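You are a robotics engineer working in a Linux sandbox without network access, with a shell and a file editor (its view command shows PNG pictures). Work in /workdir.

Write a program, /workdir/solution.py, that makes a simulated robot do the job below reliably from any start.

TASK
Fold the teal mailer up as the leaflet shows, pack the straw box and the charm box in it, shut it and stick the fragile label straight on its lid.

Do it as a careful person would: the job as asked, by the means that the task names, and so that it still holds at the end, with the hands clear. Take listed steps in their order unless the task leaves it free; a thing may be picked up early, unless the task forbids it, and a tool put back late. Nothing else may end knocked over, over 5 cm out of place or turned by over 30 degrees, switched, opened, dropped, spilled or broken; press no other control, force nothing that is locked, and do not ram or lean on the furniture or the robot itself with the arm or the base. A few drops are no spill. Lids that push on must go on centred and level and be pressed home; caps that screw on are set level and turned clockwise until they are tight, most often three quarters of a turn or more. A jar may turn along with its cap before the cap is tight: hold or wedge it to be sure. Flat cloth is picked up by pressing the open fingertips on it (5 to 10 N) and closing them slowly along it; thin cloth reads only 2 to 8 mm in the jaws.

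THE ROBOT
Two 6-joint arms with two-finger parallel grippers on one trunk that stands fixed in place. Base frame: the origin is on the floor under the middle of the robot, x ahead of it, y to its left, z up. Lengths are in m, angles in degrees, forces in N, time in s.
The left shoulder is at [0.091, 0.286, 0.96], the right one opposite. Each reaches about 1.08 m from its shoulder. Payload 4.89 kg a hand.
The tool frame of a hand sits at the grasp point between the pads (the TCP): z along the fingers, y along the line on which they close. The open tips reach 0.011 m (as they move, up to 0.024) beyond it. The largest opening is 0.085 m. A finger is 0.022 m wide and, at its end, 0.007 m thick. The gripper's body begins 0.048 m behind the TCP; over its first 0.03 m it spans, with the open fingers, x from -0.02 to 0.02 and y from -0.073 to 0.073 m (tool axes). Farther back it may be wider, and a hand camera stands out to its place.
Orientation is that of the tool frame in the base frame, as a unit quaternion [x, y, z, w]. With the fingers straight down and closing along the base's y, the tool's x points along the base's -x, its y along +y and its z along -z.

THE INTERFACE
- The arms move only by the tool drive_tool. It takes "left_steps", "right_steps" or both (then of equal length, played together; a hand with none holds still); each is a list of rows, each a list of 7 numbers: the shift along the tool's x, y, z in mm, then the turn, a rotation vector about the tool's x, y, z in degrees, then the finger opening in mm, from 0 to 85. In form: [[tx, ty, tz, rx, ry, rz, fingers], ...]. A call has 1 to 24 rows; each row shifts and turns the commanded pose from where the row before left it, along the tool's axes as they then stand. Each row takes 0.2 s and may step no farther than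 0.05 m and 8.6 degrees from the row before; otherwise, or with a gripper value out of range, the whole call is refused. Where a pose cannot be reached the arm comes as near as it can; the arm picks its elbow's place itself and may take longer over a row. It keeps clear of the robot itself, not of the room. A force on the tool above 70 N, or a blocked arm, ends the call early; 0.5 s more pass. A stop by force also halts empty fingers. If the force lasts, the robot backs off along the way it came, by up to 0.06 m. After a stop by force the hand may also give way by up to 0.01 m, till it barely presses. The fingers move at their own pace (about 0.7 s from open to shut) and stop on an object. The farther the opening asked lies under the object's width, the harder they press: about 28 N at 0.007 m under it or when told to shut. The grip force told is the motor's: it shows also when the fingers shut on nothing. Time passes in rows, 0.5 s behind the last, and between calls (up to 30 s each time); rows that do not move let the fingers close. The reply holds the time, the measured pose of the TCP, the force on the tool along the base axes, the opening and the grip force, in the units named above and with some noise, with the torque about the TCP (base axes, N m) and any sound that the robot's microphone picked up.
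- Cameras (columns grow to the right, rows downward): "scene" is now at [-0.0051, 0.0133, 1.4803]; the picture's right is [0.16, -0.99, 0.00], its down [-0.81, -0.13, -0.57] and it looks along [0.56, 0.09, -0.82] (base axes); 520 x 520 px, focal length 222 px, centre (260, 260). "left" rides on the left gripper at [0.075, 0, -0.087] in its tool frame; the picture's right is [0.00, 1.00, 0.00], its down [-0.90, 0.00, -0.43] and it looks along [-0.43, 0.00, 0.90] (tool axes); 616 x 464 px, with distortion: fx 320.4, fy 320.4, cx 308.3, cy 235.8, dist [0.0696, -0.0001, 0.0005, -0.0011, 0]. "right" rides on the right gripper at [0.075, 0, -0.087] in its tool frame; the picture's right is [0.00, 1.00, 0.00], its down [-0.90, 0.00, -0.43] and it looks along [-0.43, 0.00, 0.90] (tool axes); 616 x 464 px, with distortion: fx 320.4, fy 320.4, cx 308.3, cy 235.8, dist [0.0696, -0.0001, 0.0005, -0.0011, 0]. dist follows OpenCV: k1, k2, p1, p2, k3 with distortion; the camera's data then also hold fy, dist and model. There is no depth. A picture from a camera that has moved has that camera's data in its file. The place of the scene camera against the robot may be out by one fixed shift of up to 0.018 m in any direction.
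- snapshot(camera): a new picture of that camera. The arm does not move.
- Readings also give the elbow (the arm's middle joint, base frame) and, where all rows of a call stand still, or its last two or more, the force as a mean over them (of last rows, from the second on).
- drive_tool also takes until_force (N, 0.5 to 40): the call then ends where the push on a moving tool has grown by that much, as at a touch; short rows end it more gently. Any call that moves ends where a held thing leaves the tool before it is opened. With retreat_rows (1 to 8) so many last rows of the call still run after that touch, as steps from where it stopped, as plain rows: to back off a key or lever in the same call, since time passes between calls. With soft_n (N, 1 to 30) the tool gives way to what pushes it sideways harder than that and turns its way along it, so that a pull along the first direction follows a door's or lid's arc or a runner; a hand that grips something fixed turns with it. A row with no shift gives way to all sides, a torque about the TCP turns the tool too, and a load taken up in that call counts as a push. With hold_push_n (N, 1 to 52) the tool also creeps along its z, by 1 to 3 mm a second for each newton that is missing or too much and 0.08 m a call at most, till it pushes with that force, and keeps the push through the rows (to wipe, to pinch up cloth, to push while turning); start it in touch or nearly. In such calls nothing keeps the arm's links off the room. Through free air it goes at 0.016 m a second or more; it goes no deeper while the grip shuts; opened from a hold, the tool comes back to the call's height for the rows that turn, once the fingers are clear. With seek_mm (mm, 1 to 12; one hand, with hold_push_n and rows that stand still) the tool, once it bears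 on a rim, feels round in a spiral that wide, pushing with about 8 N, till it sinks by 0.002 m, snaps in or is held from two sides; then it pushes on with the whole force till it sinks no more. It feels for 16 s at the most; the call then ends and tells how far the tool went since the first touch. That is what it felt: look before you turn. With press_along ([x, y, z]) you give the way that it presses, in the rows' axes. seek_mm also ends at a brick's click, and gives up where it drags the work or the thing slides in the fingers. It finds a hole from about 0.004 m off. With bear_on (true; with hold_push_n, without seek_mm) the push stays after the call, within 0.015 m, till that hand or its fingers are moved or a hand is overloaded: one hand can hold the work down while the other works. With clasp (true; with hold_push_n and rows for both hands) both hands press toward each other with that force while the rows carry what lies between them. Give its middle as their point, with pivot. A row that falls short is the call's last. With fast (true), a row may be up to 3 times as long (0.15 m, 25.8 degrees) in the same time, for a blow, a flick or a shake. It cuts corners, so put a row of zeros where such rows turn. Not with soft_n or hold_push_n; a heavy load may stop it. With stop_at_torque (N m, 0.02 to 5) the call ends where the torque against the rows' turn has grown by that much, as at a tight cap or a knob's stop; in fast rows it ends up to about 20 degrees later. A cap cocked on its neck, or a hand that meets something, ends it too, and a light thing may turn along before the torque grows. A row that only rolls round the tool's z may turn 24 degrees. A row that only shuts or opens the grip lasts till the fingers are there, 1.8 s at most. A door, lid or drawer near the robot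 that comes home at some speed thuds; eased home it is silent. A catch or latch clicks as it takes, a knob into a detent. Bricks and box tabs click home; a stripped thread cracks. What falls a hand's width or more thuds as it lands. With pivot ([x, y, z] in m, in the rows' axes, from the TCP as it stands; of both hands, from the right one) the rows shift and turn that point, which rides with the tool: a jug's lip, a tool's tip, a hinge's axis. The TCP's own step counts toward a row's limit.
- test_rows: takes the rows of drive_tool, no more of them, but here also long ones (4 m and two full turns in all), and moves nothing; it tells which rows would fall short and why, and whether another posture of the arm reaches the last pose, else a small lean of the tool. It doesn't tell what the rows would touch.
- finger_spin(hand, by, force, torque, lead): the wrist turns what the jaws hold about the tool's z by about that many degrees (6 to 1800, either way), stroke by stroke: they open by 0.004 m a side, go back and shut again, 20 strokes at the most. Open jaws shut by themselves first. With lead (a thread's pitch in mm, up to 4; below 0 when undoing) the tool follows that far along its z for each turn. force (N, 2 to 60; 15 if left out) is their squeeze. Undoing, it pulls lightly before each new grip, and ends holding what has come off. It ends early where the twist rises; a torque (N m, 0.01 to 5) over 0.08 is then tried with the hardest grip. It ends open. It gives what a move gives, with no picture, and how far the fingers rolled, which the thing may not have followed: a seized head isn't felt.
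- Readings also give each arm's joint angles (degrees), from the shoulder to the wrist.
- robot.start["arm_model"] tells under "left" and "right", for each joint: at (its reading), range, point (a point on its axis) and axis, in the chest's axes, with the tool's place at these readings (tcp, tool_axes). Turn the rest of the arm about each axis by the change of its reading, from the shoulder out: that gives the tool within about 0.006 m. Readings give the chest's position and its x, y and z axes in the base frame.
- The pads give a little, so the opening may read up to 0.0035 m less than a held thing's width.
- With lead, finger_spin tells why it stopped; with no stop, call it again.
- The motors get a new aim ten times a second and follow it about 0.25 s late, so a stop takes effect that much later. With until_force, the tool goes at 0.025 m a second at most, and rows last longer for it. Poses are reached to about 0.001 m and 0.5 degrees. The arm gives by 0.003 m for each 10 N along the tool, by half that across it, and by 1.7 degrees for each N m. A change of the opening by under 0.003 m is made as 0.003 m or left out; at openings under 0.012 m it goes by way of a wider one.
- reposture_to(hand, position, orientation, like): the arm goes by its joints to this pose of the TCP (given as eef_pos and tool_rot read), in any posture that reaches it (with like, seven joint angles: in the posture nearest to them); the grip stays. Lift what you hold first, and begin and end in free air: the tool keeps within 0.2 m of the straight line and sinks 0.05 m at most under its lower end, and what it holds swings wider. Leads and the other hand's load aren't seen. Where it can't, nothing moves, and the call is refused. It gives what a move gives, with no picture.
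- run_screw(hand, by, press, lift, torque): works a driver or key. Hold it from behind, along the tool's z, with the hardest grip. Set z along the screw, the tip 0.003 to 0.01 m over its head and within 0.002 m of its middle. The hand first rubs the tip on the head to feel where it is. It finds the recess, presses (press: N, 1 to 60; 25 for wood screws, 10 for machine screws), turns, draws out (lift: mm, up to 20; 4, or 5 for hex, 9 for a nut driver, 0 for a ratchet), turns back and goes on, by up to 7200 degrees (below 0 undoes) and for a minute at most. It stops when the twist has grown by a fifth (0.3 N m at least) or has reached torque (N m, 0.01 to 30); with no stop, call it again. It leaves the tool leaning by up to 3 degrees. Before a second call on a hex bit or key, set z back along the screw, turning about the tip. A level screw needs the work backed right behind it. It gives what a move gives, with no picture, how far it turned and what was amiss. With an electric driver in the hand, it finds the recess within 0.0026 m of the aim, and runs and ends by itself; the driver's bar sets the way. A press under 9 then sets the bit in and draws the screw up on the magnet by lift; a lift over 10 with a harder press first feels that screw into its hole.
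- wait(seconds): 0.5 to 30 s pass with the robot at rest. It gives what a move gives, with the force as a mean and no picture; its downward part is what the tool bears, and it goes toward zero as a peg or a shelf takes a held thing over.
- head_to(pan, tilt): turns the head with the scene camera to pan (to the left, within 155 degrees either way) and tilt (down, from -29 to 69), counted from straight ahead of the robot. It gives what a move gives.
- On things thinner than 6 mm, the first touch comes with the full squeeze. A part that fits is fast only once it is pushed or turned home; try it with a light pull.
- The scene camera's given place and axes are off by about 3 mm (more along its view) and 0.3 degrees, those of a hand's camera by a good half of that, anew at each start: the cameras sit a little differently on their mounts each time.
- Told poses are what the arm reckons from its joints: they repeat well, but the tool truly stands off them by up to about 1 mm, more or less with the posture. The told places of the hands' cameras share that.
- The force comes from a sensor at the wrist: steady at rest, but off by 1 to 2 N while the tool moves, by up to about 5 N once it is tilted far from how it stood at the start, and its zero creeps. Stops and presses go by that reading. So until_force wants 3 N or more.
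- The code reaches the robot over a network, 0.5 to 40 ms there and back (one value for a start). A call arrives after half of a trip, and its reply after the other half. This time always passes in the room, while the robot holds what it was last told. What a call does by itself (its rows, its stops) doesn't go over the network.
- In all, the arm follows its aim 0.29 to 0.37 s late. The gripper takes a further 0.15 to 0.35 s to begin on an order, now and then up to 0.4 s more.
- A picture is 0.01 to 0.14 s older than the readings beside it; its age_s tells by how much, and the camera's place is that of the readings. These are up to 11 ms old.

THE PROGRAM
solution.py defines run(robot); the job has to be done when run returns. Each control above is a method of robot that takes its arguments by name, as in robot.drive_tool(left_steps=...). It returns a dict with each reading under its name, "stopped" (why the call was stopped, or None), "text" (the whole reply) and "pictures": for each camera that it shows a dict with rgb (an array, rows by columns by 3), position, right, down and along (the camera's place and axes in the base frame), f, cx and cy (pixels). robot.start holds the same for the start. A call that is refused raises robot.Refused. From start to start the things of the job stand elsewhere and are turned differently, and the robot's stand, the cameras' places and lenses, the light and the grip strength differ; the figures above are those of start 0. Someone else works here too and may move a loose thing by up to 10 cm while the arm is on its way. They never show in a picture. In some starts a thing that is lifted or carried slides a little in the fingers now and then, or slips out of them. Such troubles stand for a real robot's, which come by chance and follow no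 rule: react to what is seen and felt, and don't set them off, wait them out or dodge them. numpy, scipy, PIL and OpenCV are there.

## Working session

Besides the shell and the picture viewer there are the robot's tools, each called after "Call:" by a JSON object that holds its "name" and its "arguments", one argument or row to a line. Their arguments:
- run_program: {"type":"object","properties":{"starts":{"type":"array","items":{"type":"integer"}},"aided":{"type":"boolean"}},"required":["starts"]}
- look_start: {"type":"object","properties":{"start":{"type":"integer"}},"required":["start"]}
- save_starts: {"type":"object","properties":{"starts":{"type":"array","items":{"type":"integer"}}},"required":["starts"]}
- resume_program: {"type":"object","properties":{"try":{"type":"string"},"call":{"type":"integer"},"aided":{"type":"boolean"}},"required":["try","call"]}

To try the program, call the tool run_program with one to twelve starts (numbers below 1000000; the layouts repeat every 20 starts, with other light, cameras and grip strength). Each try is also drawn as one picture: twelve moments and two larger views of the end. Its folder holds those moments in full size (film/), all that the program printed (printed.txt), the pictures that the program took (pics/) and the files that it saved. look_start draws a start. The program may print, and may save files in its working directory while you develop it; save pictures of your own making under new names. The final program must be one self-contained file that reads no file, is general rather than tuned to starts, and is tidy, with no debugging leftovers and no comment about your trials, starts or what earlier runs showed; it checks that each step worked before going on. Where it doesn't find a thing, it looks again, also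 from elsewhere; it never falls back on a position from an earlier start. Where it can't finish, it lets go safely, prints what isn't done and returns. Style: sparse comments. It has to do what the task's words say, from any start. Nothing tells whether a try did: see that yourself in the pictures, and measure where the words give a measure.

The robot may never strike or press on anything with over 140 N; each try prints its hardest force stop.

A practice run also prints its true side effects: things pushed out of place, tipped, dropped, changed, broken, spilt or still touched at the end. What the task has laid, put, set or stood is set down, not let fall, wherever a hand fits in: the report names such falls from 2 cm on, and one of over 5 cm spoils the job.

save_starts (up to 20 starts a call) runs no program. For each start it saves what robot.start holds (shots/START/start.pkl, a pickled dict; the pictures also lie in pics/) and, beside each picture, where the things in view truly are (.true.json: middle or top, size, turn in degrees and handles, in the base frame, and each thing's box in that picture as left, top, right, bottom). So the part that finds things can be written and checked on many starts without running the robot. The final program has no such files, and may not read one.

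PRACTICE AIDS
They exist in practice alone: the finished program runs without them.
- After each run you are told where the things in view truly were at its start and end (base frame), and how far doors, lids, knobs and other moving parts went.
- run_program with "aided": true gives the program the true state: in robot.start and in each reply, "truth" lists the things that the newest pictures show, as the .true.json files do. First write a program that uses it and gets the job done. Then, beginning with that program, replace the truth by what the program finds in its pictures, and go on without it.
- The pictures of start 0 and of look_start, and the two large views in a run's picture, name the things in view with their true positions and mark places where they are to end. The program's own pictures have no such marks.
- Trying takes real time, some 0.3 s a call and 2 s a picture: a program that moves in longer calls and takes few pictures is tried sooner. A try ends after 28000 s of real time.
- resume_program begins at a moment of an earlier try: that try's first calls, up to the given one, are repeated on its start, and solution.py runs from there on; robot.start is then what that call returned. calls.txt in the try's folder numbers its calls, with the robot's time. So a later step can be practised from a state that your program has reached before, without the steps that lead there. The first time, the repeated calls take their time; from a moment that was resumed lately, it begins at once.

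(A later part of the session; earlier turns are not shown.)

```bash
cd /workdir && cat src/c_sight.py
```

```text
def corners(xs, ys, zs):
    return np.array([(x, y, z) for x in xs for y in ys for z in zs], float)


def hand_parts(opening):
    """Convex pieces of a hand, in tool axes from between the fingertips."""
    parts = [corners((-56, 42), (-45, 45), (-100, -300)), corners((-22, 22), (-40, 40), (-58, -100)),
             corners((40, 102), (-20, 20), (-104, -142))]
    for g in (-1, 1):
        pad = corners((-12, 12), (g * opening / 2, g * (opening / 2 + 9)), (1, -24))
        joint = corners((-15, 15), (g * opening / 2.5, g * (opening * 0.62 + 23)), (-42,))
        parts += [np.r_[pad, joint], np.r_[joint, corners((-16, 16), (0, g * (64 + opening / 7)), (-84, -98))]]
    return parts


class Camera:
    """What is learnt of a camera: its shift and turn from the told place, and its colour cast."""

    def __init__(self, on_hand):
        self.mount, self.cast, self.greys = np.zeros(6), np.ones(3, np.float32), 2000
        self.slack = [1.5] * 3 + [0.15] * 3 if on_hand else [10] * 3 + [0.3] * 3
        self.noise = 1.3 if on_hand else 3.5

    def balanced(self, rgb):
        top = rgb.max(2)
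        grey = rgb[(rgb.min(2) > 0.72 * top) & (top > 60) & (top < 240)]
        if len(grey) > self.greys:
            self.cast, self.greys = np.median(grey / grey.mean(1, keepdims=True), axis=0), len(grey)
        return rgb / self.cast


class View:
    """One picture, undistorted and white-balanced, with the hands masked out."""

    def __init__(self, picture, camera, hands):
        self.camera = camera
        self.told = 1000 * vec(*picture["position"]), np.column_stack([picture[k] for k in ("right", "down", "along")])
        self.focal, self.centre = vec(picture["f"], picture.get("fy", picture["f"])), vec(picture["cx"], picture["cy"])
        lens = np.array([[self.focal[0], 0, self.centre[0]], [0, self.focal[1], self.centre[1]], [0, 0, 1]])
        framed = np.dstack([picture["rgb"], np.full(picture["rgb"].shape[:2], 255)]).astype(np.float32)
        framed = cv2.undistort(framed, lens, vec(*picture.get("dist", [0] * 5)))
        rgb = camera.balanced(cv2.GaussianBlur(framed[..., :3], (0, 0), 0.7))
        self.rgb, self.hsv = rgb, cv2.cvtColor(rgb / 255, cv2.COLOR_RGB2HSV)
        self.chroma = np.maximum(rgb[..., 1:].min(2) - rgb[..., 0], 0)
        self.teal = ((self.chroma > 0.27 * (rgb[..., 1] + 8)) & (np.abs(self.hsv[..., 0] - 182) < 14)).astype(np.float32)
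        blind = (framed[..., 3] < 250).astype(np.uint8)
        for tip, rot, opening in hands:
            for part in hand_parts(opening):
                points = tip + part @ rot.T
                if self.local(points)[:, 2].min() > 5:
                    outline = cv2.convexHull(self.project(points).astype(np.int32))
                    cv2.fillConvexPoly(blind, outline, 1)
        self.clear = 1 - cv2.dilate(blind, np.ones((5, 5), np.uint8)).astype(np.float32)

    def eye(self):
        (place, axes), mount = self.told, self.camera.mount
        return place + axes @ mount[:3], axes @ Rotation.from_rotvec(mount[3:], degrees=True).as_matrix()

    def local(self, points):
        place, axes = self.eye()
        return (points - place) @ axes

    def project(self, points):
        local = self.local(points)
        return local[..., :2] / np.maximum(local[..., 2:], 1) * self.focal + self.centre

    def rays(self, pixels):
        flat = (pixels - self.centre) / self.focal
        return np.concatenate([flat, np.ones_like(flat[..., :1])], -1) @ self.eye()[1].T

    def onto(self, pixels, height):
        """Where these pixels lie on the level plane at that height."""
        place, rays = self.eye()[0], self.rays(pixels)
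        return place + rays * (height - place[2]) / np.minimum(rays[..., 2:], -0.05)

    @staticmethod
    def sample(image, pixels):
        return cv2.remap(image, pixels.astype(np.float32), None, cv2.INTER_LINEAR)

    def plan(self, image, xs, ys, height):
        """The image as seen from straight above, for things at that height; rows follow xs, columns ys."""
        return self.sample(image, self.project(np.dstack(np.meshgrid(xs, ys, [height], indexing="ij"))))

    def scale(self, points):
        return self.focal[0] / np.maximum(self.local(points)[:, 2], 30)

    def nearest_steps(self, points, pixels, normals, reach):
        """Where teal ends along each normal, within `reach` mm: pixels off, whether it does, and pixels searched."""
        spans = np.minimum(np.hypot(2, reach * self.scale(points)), 40)
        offsets = np.arange(-int(spans.max()) - 3, int(spans.max()) + 4)
        line = pixels[:, None] + offsets[:, None] * normals[:, None]
        chroma, teal, clear = (self.sample(image, line) for image in (self.chroma, self.teal, self.clear))
        slope = (chroma[:, :-4] + chroma[:, 1:-3] - chroma[:, 3:-1] - chroma[:, 4:]) / 2
        strength = (slope / np.maximum(chroma[:, :-4], 12) * teal[:, :-4] * clear[:, 4:])[:, 1:-1]
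        away = np.abs(offsets[3:-3]) / spans[:, None]
        rows, best = np.arange(len(pixels)), np.argmax(strength * (1 - 0.4 * away) - 9 * (away > 1), 1)
        before, at, after = (slope[rows, best + k] for k in range(3))
        fine = np.clip((before - after) / np.minimum(2 * (before + after - 2 * at), -1e-3), -1, 1)
        return offsets[3:-3][best] + fine, strength[rows, best] > 0.3, spans


def card_model():
    """For each panel its bounding planes with their colours, and points along its rim with the way out."""
    solids, rim = [], []
    for index, (name, (parent, crease, out, outline)) in enumerate(PANELS.items()):
        creases = [(c, o) for n, (p, c, o, _) in PANELS.items() if p and name in (n, p)]
        points = np.array([vec(*p, 0) for p in outline])
        planes = [(*Z, CARD / 2, True), (*-Z, CARD / 2, True)]
        for a, b in zip(points, np.roll(points, -1, 0)):
            normal = np.cross(unit(b - a), Z)
            normal *= np.sign(normal @ (a - points.mean(0)))
            planes.append((*normal, normal @ a, any(abs((a - vec(*c, 0)) @ o) + abs((b - a) @ o) < 0.1 for c, o in creases)))
            count = int(np.linalg.norm(b - a) / 7)
            rim += [(index, *(a + (b - a) * (k + 0.5) / count), *unit(b - a), *normal) for k in range(count)]
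        solids.append(np.array(planes, float))
    rim = np.array(rim)
    return solids, rim[:, 0].astype(int), rim[:, 1:4], rim[:, 4:7], rim[:, 7:]


SOLIDS, RIM_PANEL, RIM_POINT, RIM_ALONG, RIM_OUT = card_model()
NAMES = list(PANELS)


def lineage(name):
    return [name, *lineage(PANELS[name][0])] if name else []


CARRIES = np.array([[joint in lineage(name) for joint in NAMES] for name in NAMES])


class Card:
    """The mailer as it stands: the frame of its floor and the angle of each fold."""

    def __init__(self, frame, angles):
        self.frame, self.angles = frame, dict(angles)
        placed = spread(angles)
        self.rots = np.array([frame.axes @ placed[name][0] for name in NAMES])
        self.shifts = np.array([frame.world(placed[name][1]) for name in NAMES])

    def outlines(self):
        return [np.array([(*p, 0) for p in PANELS[name][3]]) @ rot.T + shift
                for name, rot, shift in zip(NAMES, self.rots, self.shifts)]

    def cast(self, eye, rays):
        """Depth at which each ray meets the card, and whether it meets teal there rather than a cut edge."""
        depth, teal = np.full(len(rays), np.inf), np.zeros(len(rays), bool)
        for planes, rot, shift in zip(SOLIDS, self.rots, self.shifts):
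            normals = planes[:, :3] @ rot.T
            slopes = rays @ normals.T + 1e-12
            meets = (planes[:, 3] - normals @ (eye - shift)) / slopes
            entries = np.where(slopes < 0, meets, -np.inf)
            entry = entries.max(1)
            hit = (entry < np.where(slopes > 0, meets, np.inf).min(1)) & (entry < depth) & (entry > 0)
            depth[hit], teal[hit] = entry[hit], planes[entries[hit].argmax(1), 4]
        return depth, teal

    def edges(self, view):
        """Rim points at which the view should show teal ending: panel, point, pixel, and the way out in the picture."""
        panels, eye, rots = RIM_PANEL, view.eye()[0], self.rots[RIM_PANEL]
        points, along, out = (np.einsum("nij,nj->ni", rots, v) for v in (RIM_POINT, RIM_ALONG, RIM_OUT))
        points = points + self.shifts[panels]
        points += CARD / 2 * rots[:, :, 2] * np.sign(np.sum((eye - points) * rots[:, :, 2], 1, keepdims=True))
        pixels = view.project(points)
        normals = (view.project(points + along) - pixels) @ [[0, 1], [-1, 0]]
        normals *= np.sign(np.sum(normals * (view.project(points + out) - pixels), 1, keepdims=True))
        normals /= np.linalg.norm(normals, axis=1, keepdims=True) + 1e-9
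        clear = view.sample(view.clear, pixels[None])[0] > 0.99
        panels, points, pixels, normals = (v[clear] for v in (panels, points, pixels, normals))
        depth, teal = self.cast(eye, view.rays(np.r_[pixels - 2 * normals, pixels + 1.5 * normals]))
        nearer = view.local(points)[:, 2] - depth.reshape(2, -1)
        inside, outside = teal.reshape(2, -1)
        keep = inside & ~outside & (nearer.max(0, initial=-np.inf) < 8 + 0.03 * view.local(points)[:, 2])
        return panels[keep], points[keep], pixels[keep], normals[keep]

    def support(self, views):
        """For each rim point that should show, whether it does."""
        shown = [np.zeros(0, bool)]
        for view in views:
            _, points, pixels, normals = self.edges(view)
            if len(pixels):
                shown.append(view.nearest_steps(points, pixels, normals, 2)[1])
        return np.concatenate(shown)

    def scanned(self, views, joint, low, high):
        """The same card with that fold at the angle which the views bear out best."""
        cards = [self] + [Card(self.frame, {**self.angles, joint: angle}) for angle in np.arange(low, high + 1, 3.5)]
        scores = [np.sum(card.support(views) - 0.75) + (card is self) for card in cards]
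        return cards[int(np.argmax(scores))]

    def equations(self, view, reach, cameras):
        """How far each rim point is off, how that changes with frame, folds and mounts, and how far was searched.

        All are in units of the point's noise."""
        panels, points, pixels, normals = self.edges(view)
        if not len(pixels):
            return np.zeros((0, 6 + len(NAMES) + 6 * len(cameras)))
        misses, found, spans = view.nearest_steps(points, pixels, normals, reach)
        pull = np.stack([np.sum((view.project(points + step) - pixels) * normals, 1) for step in np.eye(3)], 1)

        def twist(pivot):
            return np.radians(np.cross(points - pivot, pull))

        columns = [*pull.T, twist(self.frame.origin)[:, 2]]
        for index, (_, crease, out, _) in enumerate(PANELS.values()):
            rot = self.rots[index]
            columns.append(CARRIES[panels, index] * (twist(rot @ vec(*crease, 0) + self.shifts[index]) @ rot @ np.cross(out, Z)))
        eye, axes = view.eye()
        for camera in cameras:
            columns += list(-np.c_[pull @ axes, twist(eye) @ axes].T * (camera is view.camera))
        noise = np.hypot(view.camera.noise, view.scale(points))
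        return (np.array([*columns, misses, spans]) / noise).T[found]

    def fitted(self, views, slack, reaches=(14, 9, 5, 3, 2), cameras=()):
        """The card that fits the views best; `slack` tells how far each value may be off. Sets `cameras` right too."""
        mounts, values = [camera.mount for camera in cameras], ["x", "y", "z", "yaw", *NAMES]
        slack = {"x": 20, "y": 20, "yaw": 10, **slack}
        prior = 1 / np.concatenate([[slack.get(n, 0.01) for n in values], *(c.slack for c in cameras)]) ** 2
        card, moved = self, np.concatenate([np.zeros(4 + len(NAMES)), *mounts])
        for reach in reaches:
            table = np.vstack([card.equations(view, reach, cameras) for view in views])
            slopes, misses, spans = table[:, :-2], table[:, -2], table[:, -1]
            change = np.zeros(len(prior))
            for part in np.geomspace(1, 0.35, 5):
                weights = 0.6 / (1 + ((misses - slopes @ change) / (part * spans)) ** 2) ** 2
                normal = slopes.T * weights @ slopes + np.diag(prior)
                change = np.linalg.solve(normal, slopes.T * weights @ misses - prior * moved)
            moved += change
            for mount, value in zip(mounts, moved[4 + len(NAMES):].reshape(-1, 6)):
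                mount[:] = value
            card = Card(Frame(self.frame.origin + moved[:3], self.frame.yaw + moved[3]),
                        {n: self.angles.get(n, 0) + d for n, d in zip(NAMES[1:], moved[5:]) if n in self.angles or n in slack})
        return card

    def searched(self, view, yaws):
        """The same card at the place and turn on the table at which its outline covers the teal best."""
        height, cell = self.frame.origin[2], 5
        xs, ys, reach = np.arange(0, 1500, cell), np.arange(-950, 950, cell), 450 // cell
        teal = view.plan(np.where(view.clear, view.teal, 0.3).astype(np.float32), xs, ys, height)
        best = -np.inf, None
        for yaw in yaws:
            shape = np.zeros((2 * reach + 1,) * 2, np.float32)
            for outline in Card(Frame(self.frame.origin, yaw), self.angles).outlines():
                cells = (view.onto(view.project(outline), height) - self.frame.origin)[:, 1::-1] / cell + reach
                cv2.fillConvexPoly(shape, np.round(cells).astype(np.int32), 1)
            scores = cv2.filter2D(teal - 0.4, -1, 2 * shape - cv2.dilate(shape, np.ones((9, 9))))
            row, column = np.unravel_index(scores.argmax(), scores.shape)
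            best = max(best, (scores.max(), (xs[row], ys[column], yaw)), key=lambda b: b[0])
        x, y, yaw = best[1]
        return Card(Frame((x, y, height), yaw), self.angles)


def greens(view):
    r, g, b = cv2.split(cv2.GaussianBlur(view.rgb, (0, 0), 0.6))
    return [np.minimum(g - b, g - r) / (g + 10) > level for level in (0.1, 0.15, 0.21)]


def purples(view):
    r, g, b = cv2.split(cv2.GaussianBlur(view.rgb, (0, 0), 0.6))
    return [np.minimum(b - g, 2 * r - 1.6 * g) / (b + 10) > level for level in (0.12, 0.2, 0.28)]


def oranges(view):
    hue, saturation, value = cv2.split(view.hsv)
    red, yellow = np.abs(wrap(hue - 28)) < 42, np.abs(hue - 56) < 10
    return [(red & (saturation > level) | yellow & (saturation > 0.4)) & (value > least) for level, least in ((0.66, 0.38), (0.72, 0.2))]


THINGS = {"straw box": (greens, (150, 45, 18)), "charm box": (purples, (70, 50, 20)), "label": (oranges, (90, 90, 0))}
FEEDER_TOP = 75
FEEDER = corners((-60, 60), (-21, 97), (0,))


def block(size):
    return corners((-size[0] / 2, size[0] / 2), (-size[1] / 2, size[1] / 2), (0, size[2]))


def patches(masks):
    for mask in masks:
        mask = cv2.morphologyEx(mask.astype(np.uint8), cv2.MORPH_OPEN, np.ones((3, 3)))
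        numbers, _ = ndimage.label(cv2.dilate(mask, np.ones((5, 5))))
        for number in np.flatnonzero(np.bincount(numbers[mask > 0]) > 40):
            yield np.argwhere((numbers == number) & (mask > 0))[:, ::-1]


def locate(view, name, foot):
    """The frame of a thing that lies flat with its foot at that height, or None if the view does not show it whole."""
    colours, size = THINGS[name]
    ways = np.array([(cos(a), sin(a)) for a in range(0, 360, 6)])
    best = 1, None
    for pixels in patches(colours(view)):
        points = view.onto(pixels, foot + size[2])
        centre, (across, along), angle = cv2.minAreaRect(points[:, :2].astype(np.float32))
        if not 0.6 < max(across, along) / size[0] < 1.6 or view.sample(view.clear, pixels[None, :30000]).mean() < 0.8:
            continue
        extents = (pixels @ ways.T).max(0) + 0.4

        def misses(pose):
            return (view.project(Frame((*pose[:2], foot), pose[2]).world(block(size))) @ ways.T).max(0) - extents

        fit = least_squares(misses, (*centre, angle + 90 * (along > across)), loss="soft_l1")
        frame = Frame((*fit.x[:2], foot), wrap(fit.x[2] + 90, 90 if size[0] == size[1] else 180) - 90)
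        outline = cv2.convexHull(view.project(frame.world(block(size))).astype(np.float32))
        area = cv2.contourArea(outline)
        error = np.abs(fit.fun).mean() / (1.2 + np.sqrt(area) / 50)
        if error < best[0] and len(pixels) > 0.4 * area:
            best = error, frame
    return best[1]


def table_edge(view, frame):
    """How far ahead of the robot the table begins: the first long, straight step in brightness before the mailer."""
    xs, ys = frame.origin[0] - np.arange(0.0, 400), frame.origin[1] + np.arange(-450, 451, 10)
    height = frame.origin[2]
    light = np.log(view.plan(view.rgb.sum(2), xs, ys, height) + 30)
    bare = view.plan(view.clear * (1 - cv2.dilate(view.teal, np.ones((5, 5)))), xs, ys, height) > 0.99
    slopes = np.ma.array(ndimage.gaussian_filter1d(light, 2, 0, order=1), mask=~bare)
    strength = np.abs(np.ma.median(slopes, 1).filled(0)) * (bare.sum(1) > 12)
    peaks = np.flatnonzero((strength == ndimage.maximum_filter1d(strength, 11)) & (strength > 0.25 * strength.max()))
    return xs[peaks[0]] if len(peaks) else None
```

```bash
cd /workdir && cat src/d_job.py src/e_place.py
```

```text
TABLE = 740
UPRIGHT = tool()


def leaning(angle, azimuth, roll=0):
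    """Tool axes that lean toward the azimuth (0 in front, 90 to the right), with the camera on the low side."""
    return turn(Z, azimuth) @ tool(front=angle, roll=roll)


def moved(waypoint, shift):
    return waypoint[0] + shift, *waypoint[1:]


def ramp(keys, steps):
    """The keys with more between them, so that no value changes by more than its step."""
    keys = np.array(keys, float)
    filled = [keys[0]]
    for a, b in zip(keys, keys[1:]):
        filled += list(np.linspace(a, b, int(np.ceil(np.max(np.abs(b - a) / steps))) + 1)[1:])
    return filled


def arc(waypoint_at, start, end, step=10):
    return [waypoint_at(angle) for angle in ramp([start, end], step)[1:]]


def perch(hand, height=200):
    """Where a hand waits and looks at the mailer."""
    return vec(SIGN[hand] * 205, -55, height), leaning(20, SIGN[hand] * 75), 0


class Job:
    """What is known of the table, and the moves that all steps share.

    A waypoint is a fingertip point, tool axes and an opening, in the mailer's frame unless another is given."""

    def __init__(self, robot):
        self.rig = Rig(robot)
        self.cameras = {name: Camera(name in HANDS) for name in ("scene", *HANDS)}
        self.card = Card(Frame((650, 0, TABLE), -90), {})
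        self.edge = None
        self.things = {}
        self.locked = {}
        self.ways_out = {}

    @property
    def frame(self):
        return self.card.frame

    def angle(self, *joints):
        return sum(self.card.angles.get(joint, 0) for joint in joints)

    def force(self, hand):
        return self.rig.force(hand) @ self.frame.axes

    def go(self, paths, frame=None, **options):
        poses = {hand: [(frame or self.frame).pose(*w) for w in (path if isinstance(path, list) else [path])]
                 for hand, path in paths.items()}
        self.drive(poses, **options)

    def drive(self, poses, **options):
        if not self.rig.move(poses, **options):
            raise Failed(self.rig.reply["stopped"] or "a pose is out of reach")

    def park(self, height=200):
        self.go({hand: perch(hand, height) for hand in HANDS if hand not in self.ways_out})

    def view(self, camera, picture=None):
        hands = [(self.rig.tip(hand), self.rig.pose(hand)[1], self.rig.opening(hand)) for hand in HANDS]
        return View(picture or self.rig.picture(camera), self.cameras[camera], hands)

    def look(self, expected=None):
        """Finds the mailer anew. `expected` gives the likely angle, least and most, of the folds that were worked."""
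        expected = expected or {}
        folded = {joint: angle for joint, angle in self.card.angles.items() if abs(angle) > 6}
        guess = Card(self.frame, {**folded, **{joint: span[0] for joint, span in expected.items()}, **self.locked})
        slack = {joint: 0.5 if joint in self.locked else 15 if joint in expected else 4 if joint in folded else 2
                 for joint in NAMES[1:]}
        for height in (None, 290):
            if height:
                self.park(height)
            views = [self.view(camera) for camera in self.cameras]
            for lost in (False, True):
                card = guess
                if lost:
                    card = card.searched(views[0], self.frame.yaw + np.arange(-40, 41, 5)).fitted(views[:1], {}, (12, 8, 4))
                card = card.fitted(views, slack)
                for joint, (_, least, most) in expected.items():
                    card = card.scanned(views, joint, least, most)
                card = card.fitted(views, slack, (8, 5, 3, 2))
                shown = card.support(views)
                if shown.sum() > max(30, 0.65 * len(shown)):
                    self.card = card
                    return views
        raise Failed("the mailer does not look as it should")

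    def hold(self, hand, place, axes, opening, force, above=40, lean=0 * Z):
        """Presses the flat card on the table with the fingertips."""
        point = vec(*place, CARD + 11 * abs(axes[2, 0]) + (opening / 2 + 3.8) * abs(axes[2, 1]))
        self.go({hand: [(point + up * Z, axes, opening) for up in (above, 15, 5)]})
        zero = self.force(hand)
        loose = min(85, opening + 5) if opening else 0
        self.ways_out[hand] = [self.frame.pose(point + up * Z, axes, loose) for up in (0, 5, 40, 140)]
        push = -0.2 * force * (Z + axes[:, 2] * axes[2, 2])
        self.go({hand: [(point + part * push, axes, opening) for part in (0, 0.5, 1)]})
        push -= (force * Z - lean - self.force(hand) + zero) * (0.25, 0.3, 0.4)
        self.go({hand: (point + push, axes, opening)})

    def pinch(self, hand, way_in, thickness):
        """Comes in along the waypoints, takes the wall that stands at the last, and bears down on it a little."""
        point, axes, opening = way_in[-1]
        self.go({hand: way_in[:-1]})
        self.go({hand: way_in[-1]}, step=20)
        self.ways_out[hand] = [self.frame.pose(point, axes, 0)] + [self.frame.pose(*w) for w in way_in[::-1]]
        self.go({hand: [(point, axes, 0)] * 2 + [(point - down * Z, axes, 0) for down in (2, 4)]})
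        if abs(self.rig.opening(hand) - thickness) > 2.2:
            raise Failed("the wall is not in the jaws")

    def let_go(self, hand):
        self.drive({hand: self.ways_out.pop(hand)})

    def withdraw(self):
        """Frees both hands from wherever they stopped and takes them back to their perches."""
        rig = self.rig
        for hand in sorted(HANDS, key=lambda h: h in self.ways_out):
            if hand in self.ways_out:
                rig.move({hand: self.ways_out.pop(hand)})
            else:
                rig.settle(hand)
                if rig.opening(hand) > 2:
                    rig.grip(hand, min(85, rig.opening(hand) + 8))
                rig.move({hand: rig.shifted(hand, -50 * rig.aim[hand][1][:, 2])}, step=15)
            rig.move({hand: rig.shifted(hand, max(0, self.frame.origin[2] + 200 - rig.tip(hand)[2]) * Z)}, step=25)
        for hand in HANDS:
            rig.move({hand: self.frame.pose(*perch(hand))})

    def attempt(self, step, *arguments):
        """Runs a step; if it fails, frees the hands and tells why."""
        try:
            step(self, *arguments)
        except Failed as error:
            self.withdraw()
            return str(error)
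        return None

    def ensure(self, what, step, done, expected=None, tries=3):
        """Runs the step and looks, until it is seen to be done."""
        for _ in range(tries):
            trouble = self.attempt(*step)
            self.look(expected)
            if done():
                return
        raise Failed(f"{what} ({trouble or 'it did not stay'})")


OVERHANG_AT = 105


def survey(job):
    """Finds the flat mailer, the table's edge and the loose things, and sets the scene camera right."""
    rig = job.rig
    scene = job.view("scene", rig.robot.start["pictures"]["scene"])
    for height in (240, 290, 200):
        card = job.card.searched(scene, np.arange(-270, 90, 5))
        above = Frame((np.clip(card.frame.origin[0] + 30, 550, 800), card.frame.origin[1], TABLE), -90)
        job.go({hand: ((SIGN[hand] * 240, 0, height), UPRIGHT, 0) for hand in HANDS}, above)
        views = {camera: job.view(camera) for camera in job.cameras}
        scene, near = views["scene"], [views[hand] for hand in HANDS]
        card = card.searched(scene, card.frame.yaw + np.arange(-40, 41, 5)).fitted([scene], {}, (12, 8, 4))
        card = card.fitted(near, {"z": 10}, (25, 16, 10, 5, 3))
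        if card.support(near).mean() > 0.75:
            job.card = card.fitted([scene, *near], {"z": 3}, (8, 5, 3, 2, 2), [scene.camera])
            job.edge = table_edge(scene, job.frame)
            for name in THINGS:
                spot(job, name, [*near, scene])
            if job.edge and len(job.things) == len(THINGS):
                return
    raise Failed("the mailer, the boxes and the label were not all found")


def spot(job, name, views):
    for view in views:
        frame = locate(view, name, job.frame.origin[2] + FEEDER_TOP * (name == "label"))
        if frame:
            job.things[name] = frame
            return frame
    return None


def footprint(job, name):
    return job.things[name].world(FEEDER if name == "label" else block(THINGS[name][1]))[:, :2]


def working_place(job):
    """Square to the table, with the front wall over its edge and room for the hands on both sides."""
    least, most = -200, 200
    for name in THINGS:
        ys, room = footprint(job, name)[:, 1], 310 if name == "label" else 280
        if ys.mean() < job.frame.origin[1]:
            least = max(least, ys.max() + room)
        else:
            most = min(most, ys.min() - room)
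    y = np.clip(0, least, most) if least < most else (least + most) / 2
    return Frame((job.edge + OVERHANG_AT, y, job.frame.origin[2]), -90)


def route(job, goal, notches):
    """Frames along the bowed way to the goal that keeps the blank farthest from the other things."""
    start, cell = job.frame, 4
    free = np.ones((400, 500), np.uint8)
    for name in THINGS:
        cv2.fillConvexPoly(free, cv2.convexHull((footprint(job, name)[:, ::-1] / cell + (250, 0)).astype(np.int32)), 0)
    room = cell * (ndimage.distance_transform_edt(free) - ndimage.distance_transform_edt(1 - free))

    def frames(bow):
        return [Frame(start.origin + (goal.origin - start.origin) * t + 4 * t * (1 - t) * bow,
                      start.yaw + wrap(goal.yaw - start.yaw) * t) for t in np.linspace(0, 1, 13)[1:]]

    def cost(bow):
        total = np.linalg.norm(bow) + 10 * max(bow[0], 0)
        for frame in frames(bow):
            cells = frame.world(RIM_POINT)[:, :2] / cell + (0, 250)
            total += max(0, 25 - ndimage.map_coordinates(room, cells.T, order=1, mode="nearest").min()) ** 2
            total += max(0, job.edge + 15 - frame.world(notches)[:, 0].min()) ** 2
        return total

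    return frames(min((vec(x, y, 0) for x in range(-60, 21, 20) for y in range(-75, 76, 15)), key=cost))


def slide(job):
    """Cages the blank between two fingertips in opposite notches and slides it to the working place."""
    way = 1 if wrap(job.frame.yaw + 90) < 0 else -1
    notch = {hand: SIGN[hand] * vec(177, way * 80.5, 0) for hand in HANDS}
    aside = {hand: SIGN[hand] * vec(9, way * 9, 0) for hand in HANDS}
    for height in (110, 60):
        job.go({hand: (notch[hand] + aside[hand] + height * Z, UPRIGHT, 0) for hand in HANDS})
    before = job.frame
    job.look()
    if np.linalg.norm(job.frame.origin - before.origin) > 25:
        raise Failed("the mailer was moved")
    job.go({hand: [(notch[hand] + aside[hand] + up * Z, UPRIGHT, 0) for up in (40, 15, 6)] for hand in HANDS})
    zero = {hand: job.force(hand) for hand in HANDS}
    depth = dict.fromkeys(HANDS, -1.5)
    for _ in range(8):
        loose = [hand for hand in HANDS if (job.force(hand) - zero[hand])[2] < 2]
        if not loose:
            break
        depth.update({hand: depth[hand] + 1.5 for hand in loose})
        job.go({hand: (notch[hand] + aside[hand] - depth[hand] * Z, UPRIGHT, 0) for hand in loose})
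    heights = [job.rig.tip(hand)[2] + (job.force(hand) - zero[hand])[2] / 8 for hand in HANDS]
    if loose or np.ptp(heights) > 2.5:
        raise Failed("a fingertip is not on the table")
    job.go({hand: (notch[hand] - depth[hand] * Z, UPRIGHT, 0) for hand in HANDS}, step=5)
    goal = working_place(job)
    slack = goal.origin - job.frame.origin
    frames = route(job, Frame(goal.origin + np.clip(slack, -6, 6), goal.yaw), np.array(list(notch.values())))
    job.drive({hand: [f.pose(notch[hand] - depth[hand] * Z, UPRIGHT) for f in frames] for hand in HANDS}, step=15)
    job.go({hand: [(notch[hand] + aside[hand] / 2 + up * Z, UPRIGHT, 0) for up in (0, 20, 110)] for hand in HANDS}, frames[-1])
    job.card = Card(Frame((*goal.origin[:2], np.mean(heights)), goal.yaw), job.card.angles)
    job.park()


def in_place(job):
    goal = working_place(job)
    ahead, aside, _ = job.frame.origin - goal.origin
    return -12 < ahead < 8 and abs(aside) < 15 and abs(wrap(job.frame.yaw - goal.yaw)) < 5


def calibrate(job):
    """Sets the cameras right from views of the flat blank with the hands rolled different ways."""
    views = [job.view(camera) for camera in job.cameras]
    for x, y, azimuth in ((150, 40, 170), (150, 20, 60), (190, -40, -40)):
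        job.go({hand: ((SIGN[hand] * x, y, 170), leaning(0, SIGN[hand] * azimuth), 0) for hand in HANDS}, twist=8.5)
        views += [job.view(hand) for hand in HANDS]
    job.park()
    cameras = list(job.cameras.values())
    before = [camera.mount.copy() for camera in cameras]
    card = job.card.fitted(views, {}, (8, 5, 3, 2, 2), cameras)
    if min(card.support([view]).mean() for view in views) > 0.7:
        job.card = card
        return True
    for camera, mount in zip(cameras, before):
        camera.mount = mount
    job.look()
    return False
```

```bash
cd /workdir && cat src/f_fold.py
```

```text
LID_TOP = 66


def wedge(crease, angles, offsets, depths, leans):
    """Waypoints by fold angle for a finger that leans to the front and has its face on the panel's free edge."""
    def at(angle, gap=0):
        offset, depth, lean = (np.interp(angle, angles, values) for values in (offsets, depths, leans))
        axes = leaning(lean, 0)
        radius = crease.reach - depth * sin(min(angle + lean, 90)) + 11 * cos(angle + lean)
        return crease.behind(angle, radius, offset, axes) + crease.axes(angle)[0] * (gap - 1.5 * (angle < 40)), axes, 0
    return at


def break_back(job):
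    """Holds the back wall down and lifts the floor by the overhanging front, so that the lid stands up a little."""
    at = wedge(Crease((0, 66.5, 1.5), -Y, 198, 104), (0, 60), (30, 30), (15, 15), (30, 15))
    axes = leaning(30, -90)
    job.go({"left": ((-25, 98, 120), axes, 35), "right": moved(at(0, 15), 120 * Z)})
    job.hold("left", (25, 98), axes, 35, 25, lean=-4 * Y)
    job.go({"right": [moved(at(0, 15), 25 * Z), at(0, 15)]}, step=25)
    job.go({"right": [at(0, 5), at(0), *arc(at, 0, 20, 3), *arc(at, 20, 62, 7)]})
    job.rig.wait(4)
    job.go({"right": [*arc(at, 62, 22), at(18, 25), ((70, -150, 150), UPRIGHT, 0), perch("right")]})
    job.let_go("left")
    job.park()
    hold_floor(job)


def hold_floor(job):
    if "right" not in job.ways_out:
        axes = leaning(44, 25)
        job.go({"right": ((75, -46, 160), axes, 20)})
        job.hold("right", (75, -46), axes, 20, 20, above=70)


def raise_back(job):
    """Gets a finger under the tuck flap from the side and swings the lid over."""
    crease, start = Crease((0, 66.5, 1.5), Y, 253, 93), job.angle("back") - 8

    def at(angle, gap=0):
        radius, azimuth, offset = (np.interp(angle, (17, 50, 100), v) for v in ((226, 220, 212), (62, 90, 90), (82, 78, 75)))
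        axes = leaning(45, -azimuth)
        return crease.behind(angle, radius, -offset, axes, gap), axes, 0

    hold_floor(job)
    job.go({"left": ((-220, 170, 200), leaning(30, -70), 0)})
    job.go({"left": [moved(at(start, 3), vec(-90, 0, 70)), moved(at(start, 3), -45 * X), at(start, 3)]}, step=25)
    job.go({"left": arc(at, start, 132, 7)})
    job.rig.wait(5)
    job.go({"left": [*arc(at, 132, 66), moved(at(62), -160 * X), perch("left")]})
    job.let_go("right")
    job.park()


def fold_front(job):
    """Folds the front wall till its ears meet the side walls, as card springs back by nearly half."""
    at = wedge(Crease((0, -66.5, 1.5), -Y, 65.5, 104), (0, 60, 80, 115), (28, 28, 40, 62), (15, 15, 16, 18), (28, 20, 20, 25))
    axes = leaning(30, -90)
    job.go({"left": ((-20, 0, 140), axes, 0), "right": moved(at(0, 15), 140 * Z)})
    job.hold("left", (10, 28), axes, 0, 28, lean=-5 * Y)
    job.go({"right": [moved(at(0, 15), 25 * Z), at(0, 15)]}, step=25)
    job.go({"right": [at(0, 5), at(0), *arc(at, 0, 30, 5), *arc(at, 30, 130)]})
    job.go({"right": arc(at, 130, 145, 3)})
    job.rig.wait(6)
    job.go({"right": [*arc(at, 145, 70, 19), moved(at(68), -15 * Y), moved(at(68), vec(0, -15, 100)), perch("right")]})
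    job.let_go("left")
    job.park()


def fold_back(job):
    """Tips the lid forward from behind, slides down to the back wall and folds that far past upright."""
    crease, start = Crease((0, 66.5, 1.5), Y, 253, 93), job.angle("back") - 8
    holder = leaning(6, 90)

    def at(angle, radius, lean=0, gap=0):
        axes = leaning(lean, -90, 2 * lean - 90)
        return crease.behind(angle, radius, -1.7 * lean, axes, gap), axes, 0

    behind, clear = at(start, 222, 45, 3), at(80, 222, 45, 3)
    job.go({"right": ((222, -10, 150), holder, 70), "left": ((-240, behind[0][1], 230), behind[1], 0)})
    job.hold("right", (220, 0), holder, 70, 28)
    job.go({"left": [moved(behind, -45 * X), behind]}, step=25)
    job.go({"left": [at(*key) for key in ramp([(start, 222, 45), (100, 222, 45), (130, 230, 0), (130, 52, 0)], (7, 17, 4))]})
    job.go({"left": [at(angle, 52) for angle in ramp([130, 163], 4.2)]})
    job.rig.wait(6)
    keys = [(163, 52, 0), (130, 52, 0), (125, 230, 0), (100, 222, 45), (80, 222, 45)]
    job.go({"left": [*(at(*key) for key in ramp(keys, (10, 90, 4))), clear, moved(clear, -150 * X), perch("left")]})
    job.let_go("right")
    job.park()


def hold_front(job, hand):
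    if hand in job.ways_out:
        return
    if job.ways_out:
        job.let_go(OTHER[hand])
        job.park()
        job.look()

    def at(tilt, height, opening):
        rot = turn(X, tilt)
        return vec(SIGN[hand] * 45, -66.5, 1.5) + rot @ (height * Z), rot @ leaning(25, SIGN[hand] * 90), opening

    job.pinch(hand, [at(np.clip(90 - job.angle("front"), 0, 14), height, 44) for height in (150, 80, 46, 36)], CARD)
    job.go({hand: at(-1, 32, 0)}, twist=4)
    job.ways_out[hand] = [job.frame.pose(*at(0, *key)) for key in ((36, 0), (36, 36), (46, 36), (80, 36), (150, 36))]


def fold_ear(job, hand, wall):
    """Sweeps an ear in with a fingertip while the other hand holds the front wall."""
    g, end = SIGN[hand], -1 if wall == "front" else 1
    crease = Crease((g * 104.8, end * 66.5, 1.5), g * X, 63, 70, -end * Y)
    hold_front(job, OTHER[hand])

    def at(angle, radius, height, right, front, gap=0):
        axes = tool(g * right, front)
        return crease.behind(angle, radius, height, axes, gap), axes, 0

    if wall == "front":
        keys = [(-15, 46, 30, 0, 10), (0, 46, 30, 0, 10), (90, 46, 32, 0, 0), (163, 50, 30, 0, 0)]
        first = at(*keys[0], gap=6)
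        job.go({hand: [moved(first, 120 * Z), moved(first, 15 * Z), first]})
    else:
        keys = [(-42, 52, 16, 35, 0), (0, 54, 15, 35, 5), (30, 54, 16, 32, 15), (90, 50, 24, 18, 22), (125, 50, 22, 6, 24),
                (168, 52, 14, 0, 24)]
        first = at(*keys[0], gap=6)
        job.go({hand: [((g * 235, 20, 150), first[1], 0), moved(first, vec(g * 70, 0, 85)), moved(first, vec(g * 12, 0, 15)), first]})
    path = [at(*key) for key in ramp(keys, (10, 9, 9, 7, 7))]
    job.go({hand: path})
    job.rig.wait(5)
    job.go({hand: [*path[-2:-7:-2], moved(path[-6], 50 * Z), moved(path[-6], vec(0, -end * 20, 110)), perch(hand)]})


def tuck_point(job, x, depth):
    """The point of the standing tuck flap that lies so far under its top edge, and the flap's tilt."""
    index = NAMES.index("tuck")
    point = job.frame.local(job.card.rots[index] @ vec(x, 320 - depth, 0) + job.card.shifts[index])
    return point, turn(X, job.angle("back", "lid", "tuck") - 90)


def hold_tuck(job, hand):
    g = SIGN[hand]
    point, tilt = tuck_point(job, g * 40, 33)
    axes = tilt @ leaning(25, g * 90)
    job.pinch(hand, [(vec(g * 200, 0, 290), axes, 45), (point - 90 * axes[:, 2] + 10 * Z, axes, 45),
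                     (point - 45 * axes[:, 2], axes, 45), (point, axes, 45)], CARD)


def set_back(job, hand, angle):
    """Takes the lid by its top and leans the back wall to that angle."""
    hold_tuck(job, hand)
    hinge, swing = job.frame.world((0, 66.5, 1.5)), angle - job.angle("back")

    def swung(pose, part=1):
        rot = turn(job.frame.axes[:, 0], swing * part)
        return hinge + rot @ (pose[0] - hinge), rot @ pose[1], pose[2]

    way_out = job.ways_out[hand]
    job.drive({hand: [swung(way_out[0], part) for part in np.linspace(0, 1, 5)]})
    job.rig.wait(2)
    job.ways_out[hand] = [swung(pose) for pose in way_out[:-1]] + way_out[-1:]
    job.let_go(hand)
    job.park()


def hold_side(job, hand):
    if hand in job.ways_out:
        return
    if job.ways_out:
        job.let_go(OTHER[hand])
        job.park()
        job.look()
    job.pinch(hand, [(vec(SIGN[hand] * 105, 0, up), UPRIGHT, 26) for up in (150, 80, 38)], 9.7)


def pry(job, hand, y):
    """Lifts the flat inner wall by pushing on its cut edge and swinging that up."""
    g = SIGN[hand]
    axes, crease = leaning(0, g * 90), Crease((g * 177, y, 0), g * X, 66.5, 61)
    level = 0

    def at(angle, bite):
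        return crease.base + (crease.reach - bite) * crease.axes(angle)[0] + 11 * crease.out + level * Z, axes, 0

    beside = at(0, -7)
    job.go({hand: [moved(beside, up * Z) for up in (100, 20, 4)]})
    zero = job.force(hand)
    job.go({hand: [moved(beside, up * Z) for up in (1, -1)]})
    level = np.clip(((job.force(hand) - zero)[2] - 2) / 2.5 - 1, -2.5, 2)
    bite = 6
    job.go({hand: [at(0, b) for b in (-3, 0, 3, bite)]})
    for _ in range(4):
        push = (job.force(hand) - zero) @ crease.out
        if push > 14:
            break
        bite += min(4, (15 - push) / 1.8)
        job.go({hand: at(0, bite)})
    job.go({hand: [*arc(lambda a: at(a, bite), 0, 16, 2.7), *arc(lambda a: at(a, bite), 16, 55, 5.6)]})
    job.rig.wait(3)
    job.go({hand: [*arc(lambda a: at(a, bite), 55, 30, 9), at(30, -4), at(27, -14), moved(at(30, -14), 70 * Z), perch(hand)]})


def roll_side(job, hand):
    """Stands the outer wall up, then rolls the inner wall over the ears between the open jaws and squeezes."""
    g, y = SIGN[hand], -5

    def under(outer, inner, radius, gap=0):
        lean, swing, offset = (np.interp(outer, (10, 50), values) for values in ((40, 45), (15, 0), (-42, y)))
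        axes, mirror = turn(Z, -g * swing) @ tool(g * lean), vec(g, 1, 1)
        rot, shift = spread({"right outer": outer, "right top": inner / 4})["right top"]
        crease = Crease(mirror * (rot @ vec(180, 0, 0) + shift), mirror * rot[:, 0], 63.5, 61, mirror * rot[:, 2])
        return crease.behind(inner * 3 / 4, radius, offset, axes, gap), axes, 0

    def astride(top, inner, radius, opening=None):
        total = top + inner
        lean = min(45, (180 - total) / 2)
        normal, across, back = vec(cos(total), sin(total)), vec(cos(lean), -sin(lean)), vec(sin(lean), cos(lean))
        touch = vec(108.3, 66.5) + 6.7 * vec(-sin(top), cos(top)) + radius * vec(-sin(total), cos(total)) + 1.5 * normal
        if opening is None:
            opening = max(9.7, (109.8 - touch[0]) / cos(lean)) if total >= 90 else 31
        touch -= min(0, -3.8 * across @ normal, (2 * back - 7.5 * across) @ normal) * normal
        x, z = touch + opening / 2 * across
        return vec(g * x, y, z), tool(g * lean), opening

    def jaws(opening, z, lean=0, wall=109.8):
        return vec(g * (wall - opening / 2), y, z), tool(g * lean), opening

    start = min(24, job.angle(*(f"{hand} {part}" for part in ("outer", "top", "inner"))) + 1)
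    first = under(0, start, 52, 2)
    job.go({hand: [moved(first, vec(g * 14, 0, up)) for up in (90, 30)]})
    job.go({hand: [moved(first, vec(g * 14, 0, 2)), first]}, step=15)
    # sliding toward the crease under load would fold the inner wall instead, so the finger steps back to go deeper
    for keys in ([(0, start, 52), (4, 42, 45), (88, 45, 45)], [(88, 45, 45), (38, 30, 45), (38, 30, 13), (90, 32, 13)]):
        job.go({hand: [under(*key) for key in ramp(keys, (7, 6, 16))]})
    job.go({hand: [astride(8, 30, 13, opening) for opening in (10, 20, 31)]})
    keys = [(8, 35, 14), (50, 40, 14), (90, 40, 14), (72, 48, 30), (72, 50, 46), (72, 86, 46)]
    for leg in zip(keys, keys[1:]):
        job.go({hand: [astride(*key) for key in ramp(leg, (6, 6, 4))[1:]]})
    job.go({hand: [jaws(27, 24, 3), jaws(28.5, 24, -4, 112.4)]})
    job.go({hand: [jaws(opening, 26.8 - opening / 10, -4, 112.4) for opening in (25, 22, 19, 16, 13)]})
    job.go({hand: [(*jaws(9.7, 25)[:2], 0)] * 2})
    if not 7 < job.rig.opening(hand) < 13:
        raise Failed("the wall is not in the jaws")
    job.rig.grip(hand, 13)


def seat_side(job, hand, clicks):
    """Presses the wall's top down with the palm and squeezes, until both tabs click into the floor."""
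    axes, x = tool(front=33), SIGN[hand] * 105.3
    job.go({hand: ((x, 30, 24), axes, 13)})
    for depth in (0, -4, -7, -9, -9):
        job.go({hand: [((x, 30, z), axes, 13) for z in np.linspace(18, depth, 5)]})
        job.rig.grip(hand, 0)
        job.rig.grip(hand, 10.2)
        if job.rig.clicks >= clicks:
            break
    job.go({hand: [((x, 30, 20), axes, 16), ((x, 30, 22), axes, 26), ((x, 0, 75), axes, 26), ((x, -30, 130), axes, 26), perch(hand)]})


def fold_wing(job, hand):
    """Sweeps a lid wing in with a fingertip while the other hand holds the lid's top."""
    g = SIGN[hand]
    hold_tuck(job, OTHER[hand])
    crease = Crease((g * 97.3, job.frame.local(job.card.outlines()[NAMES.index("lid")].mean(0))[1], 140), g * X, 56.7, 50, -Y)

    def at(angle, radius, front, gap=0):
        axes = tool(g * 35, front)
        return crease.behind(angle, radius, 0, axes, gap), axes, 0

    path = [at(*key) for key in ramp([(-10, 44, 0), (90, 44, 0), (130, 46, 5), (168, 48, 10)], (10, 9, 7))]
    first = at(-10, 44, 0, 6)
    job.go({hand: [((g * 250, 30, 190), first[1], 0), moved(first, vec(g * 80, 0, 40)), moved(first, vec(g * 30, 0, 10)), first]})
    job.go({hand: path})
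    job.rig.wait(6)
    job.go({hand: [*path[-2:-10:-2], moved(path[-10], vec(g * 30, 0, 10)), perch(hand, 260)]})
    job.let_go(OTHER[hand])
    job.park(260)


def nearer_hand(job):
    return "left" if job.frame.origin[1] > 0 else "right"


def fold_tuck(job):
    """Presses on the tuck flap's top edge with a flat fingertip until it buckles forward, and folds it down."""
    hand = nearer_hand(job)
    hinge, start = tuck_point(job, 0, 58.8)[0], job.angle("back", "lid", "tuck") - 90

    def at(angle, gap=0, lid=0):
        if angle < 90:
            reach = vec(0, -58.8 * sin(angle), 58.8 * cos(angle) + 1.5 * sin(angle))
        else:
            reach = vec(0, -11 - 47 * sin(angle), 47 * cos(angle) + 1.5)
        return hinge + reach + vec(0, -129.7 * sin(lid), 129.7 * (cos(lid) - 1) + gap), UPRIGHT, 0

    job.go({hand: [((SIGN[hand] * 150, 10, 290), UPRIGHT, 0), at(start, 25), at(start, 3)]})
    opening = [(0, 0, 0), (0, -3, 0), (3, -3, 2), (6, -3, 4), (10, -3, 5), (16, -2, 4), (21, -2, 3), (26, -2, 2), (31, -2, 1)]
    job.go({hand: [at(max(angle, start), gap, lid) for angle, gap, lid in opening]})
    job.go({hand: arc(at, max(start, 30), 118, 7.5)})
    job.rig.wait(5)
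    job.go({hand: [*arc(at, 118, 60, 20), at(60, 30), perch(hand, 330)]})
    job.park(330)


def shut(job):
    """Steers the tuck flap inside the front wall in the V of the open jaws, with a fingertip behind the box as a stop."""
    hand = nearer_hand(job)
    g, opening = SIGN[hand], 50
    way_in = [(vec(-g * x, y, z), tool(-g * 45), 0) for x, y, z in ((200, 70, 150), (138, 92, 52), (88, 92, 22), (88, 80, 22))]
    job.go({OTHER[hand]: way_in})
    job.ways_out[OTHER[hand]] = [job.frame.pose(*w) for w in way_in[::-1]]
    hinge = vec(-g * 70, 66.5, 66.5)

    def die(lid, tuck, lean):
        along, across = vec(0, sin(lean), -cos(lean)), vec(0, cos(lean), sin(lean))
        knee = hinge + 129.7 * vec(0, -sin(lid), cos(lid)) + 1.5 / cos(tuck / 2) * vec(0, cos(lid + tuck / 2), sin(lid + tuck / 2))
        rear, front = np.tan(np.radians([lid - lean, 180 - lid - tuck + lean]))
        depth = opening / (rear + front)
        return knee + depth * along + (depth * rear - opening / 2) * across, turn(X, lean) @ leaning(0, g * 90), opening

    def press(lid, lean=0):
        touch = hinge + 84.7 * vec(0, -sin(lid), cos(lid)) + 1.5 * vec(0, cos(lid), sin(lid))
        return touch - opening / 2 * vec(0, cos(lean), sin(lean)), turn(X, lean) @ leaning(0, g * 90), opening

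    keys = ramp([(0, 102, 0), (30, 100, 0), (55, 112, 20), (62, 115, 25), (69, 114, 25)], 4)
    keys = [key for key in keys if key[0] > job.angle("lid") - 6]
    if keys:
        lid, tuck, lean = keys[0]
        first = die(lid, 91, lean)
        way_in = [(first[0] + 2 * Y - up * first[1][:, 2], *first[1:]) for up in (65, 35, 15, 0)]
        job.go({hand: [((g * 100, 20, 280), first[1], opening), *way_in[:2]]})
        job.go({hand: [*way_in[2:], moved(die(lid, tuck, lean), Y)]})
        job.go({hand: [*(die(*key) for key in keys[1:]), *(press(*key) for key in ((69, 20), (70, 12), (72, 5)))]})
    else:
        job.go({hand: [moved(press(70), vec(g * 150, 0, 80)), moved(press(70), 40 * Z)]})
    job.go({hand: [press(lid) for lid in (76, 80, 84, 88, 90, 92, 94)]})
    job.rig.wait(8)
    if job.frame.local(job.rig.tip(hand))[2] > LID_TOP + 3.5:
        raise Failed("the lid does not go down")
    job.go({hand: [press(lid) for lid in (90, 85, 80, 70, 55)]})
    job.let_go(OTHER[hand])
    job.park()
```

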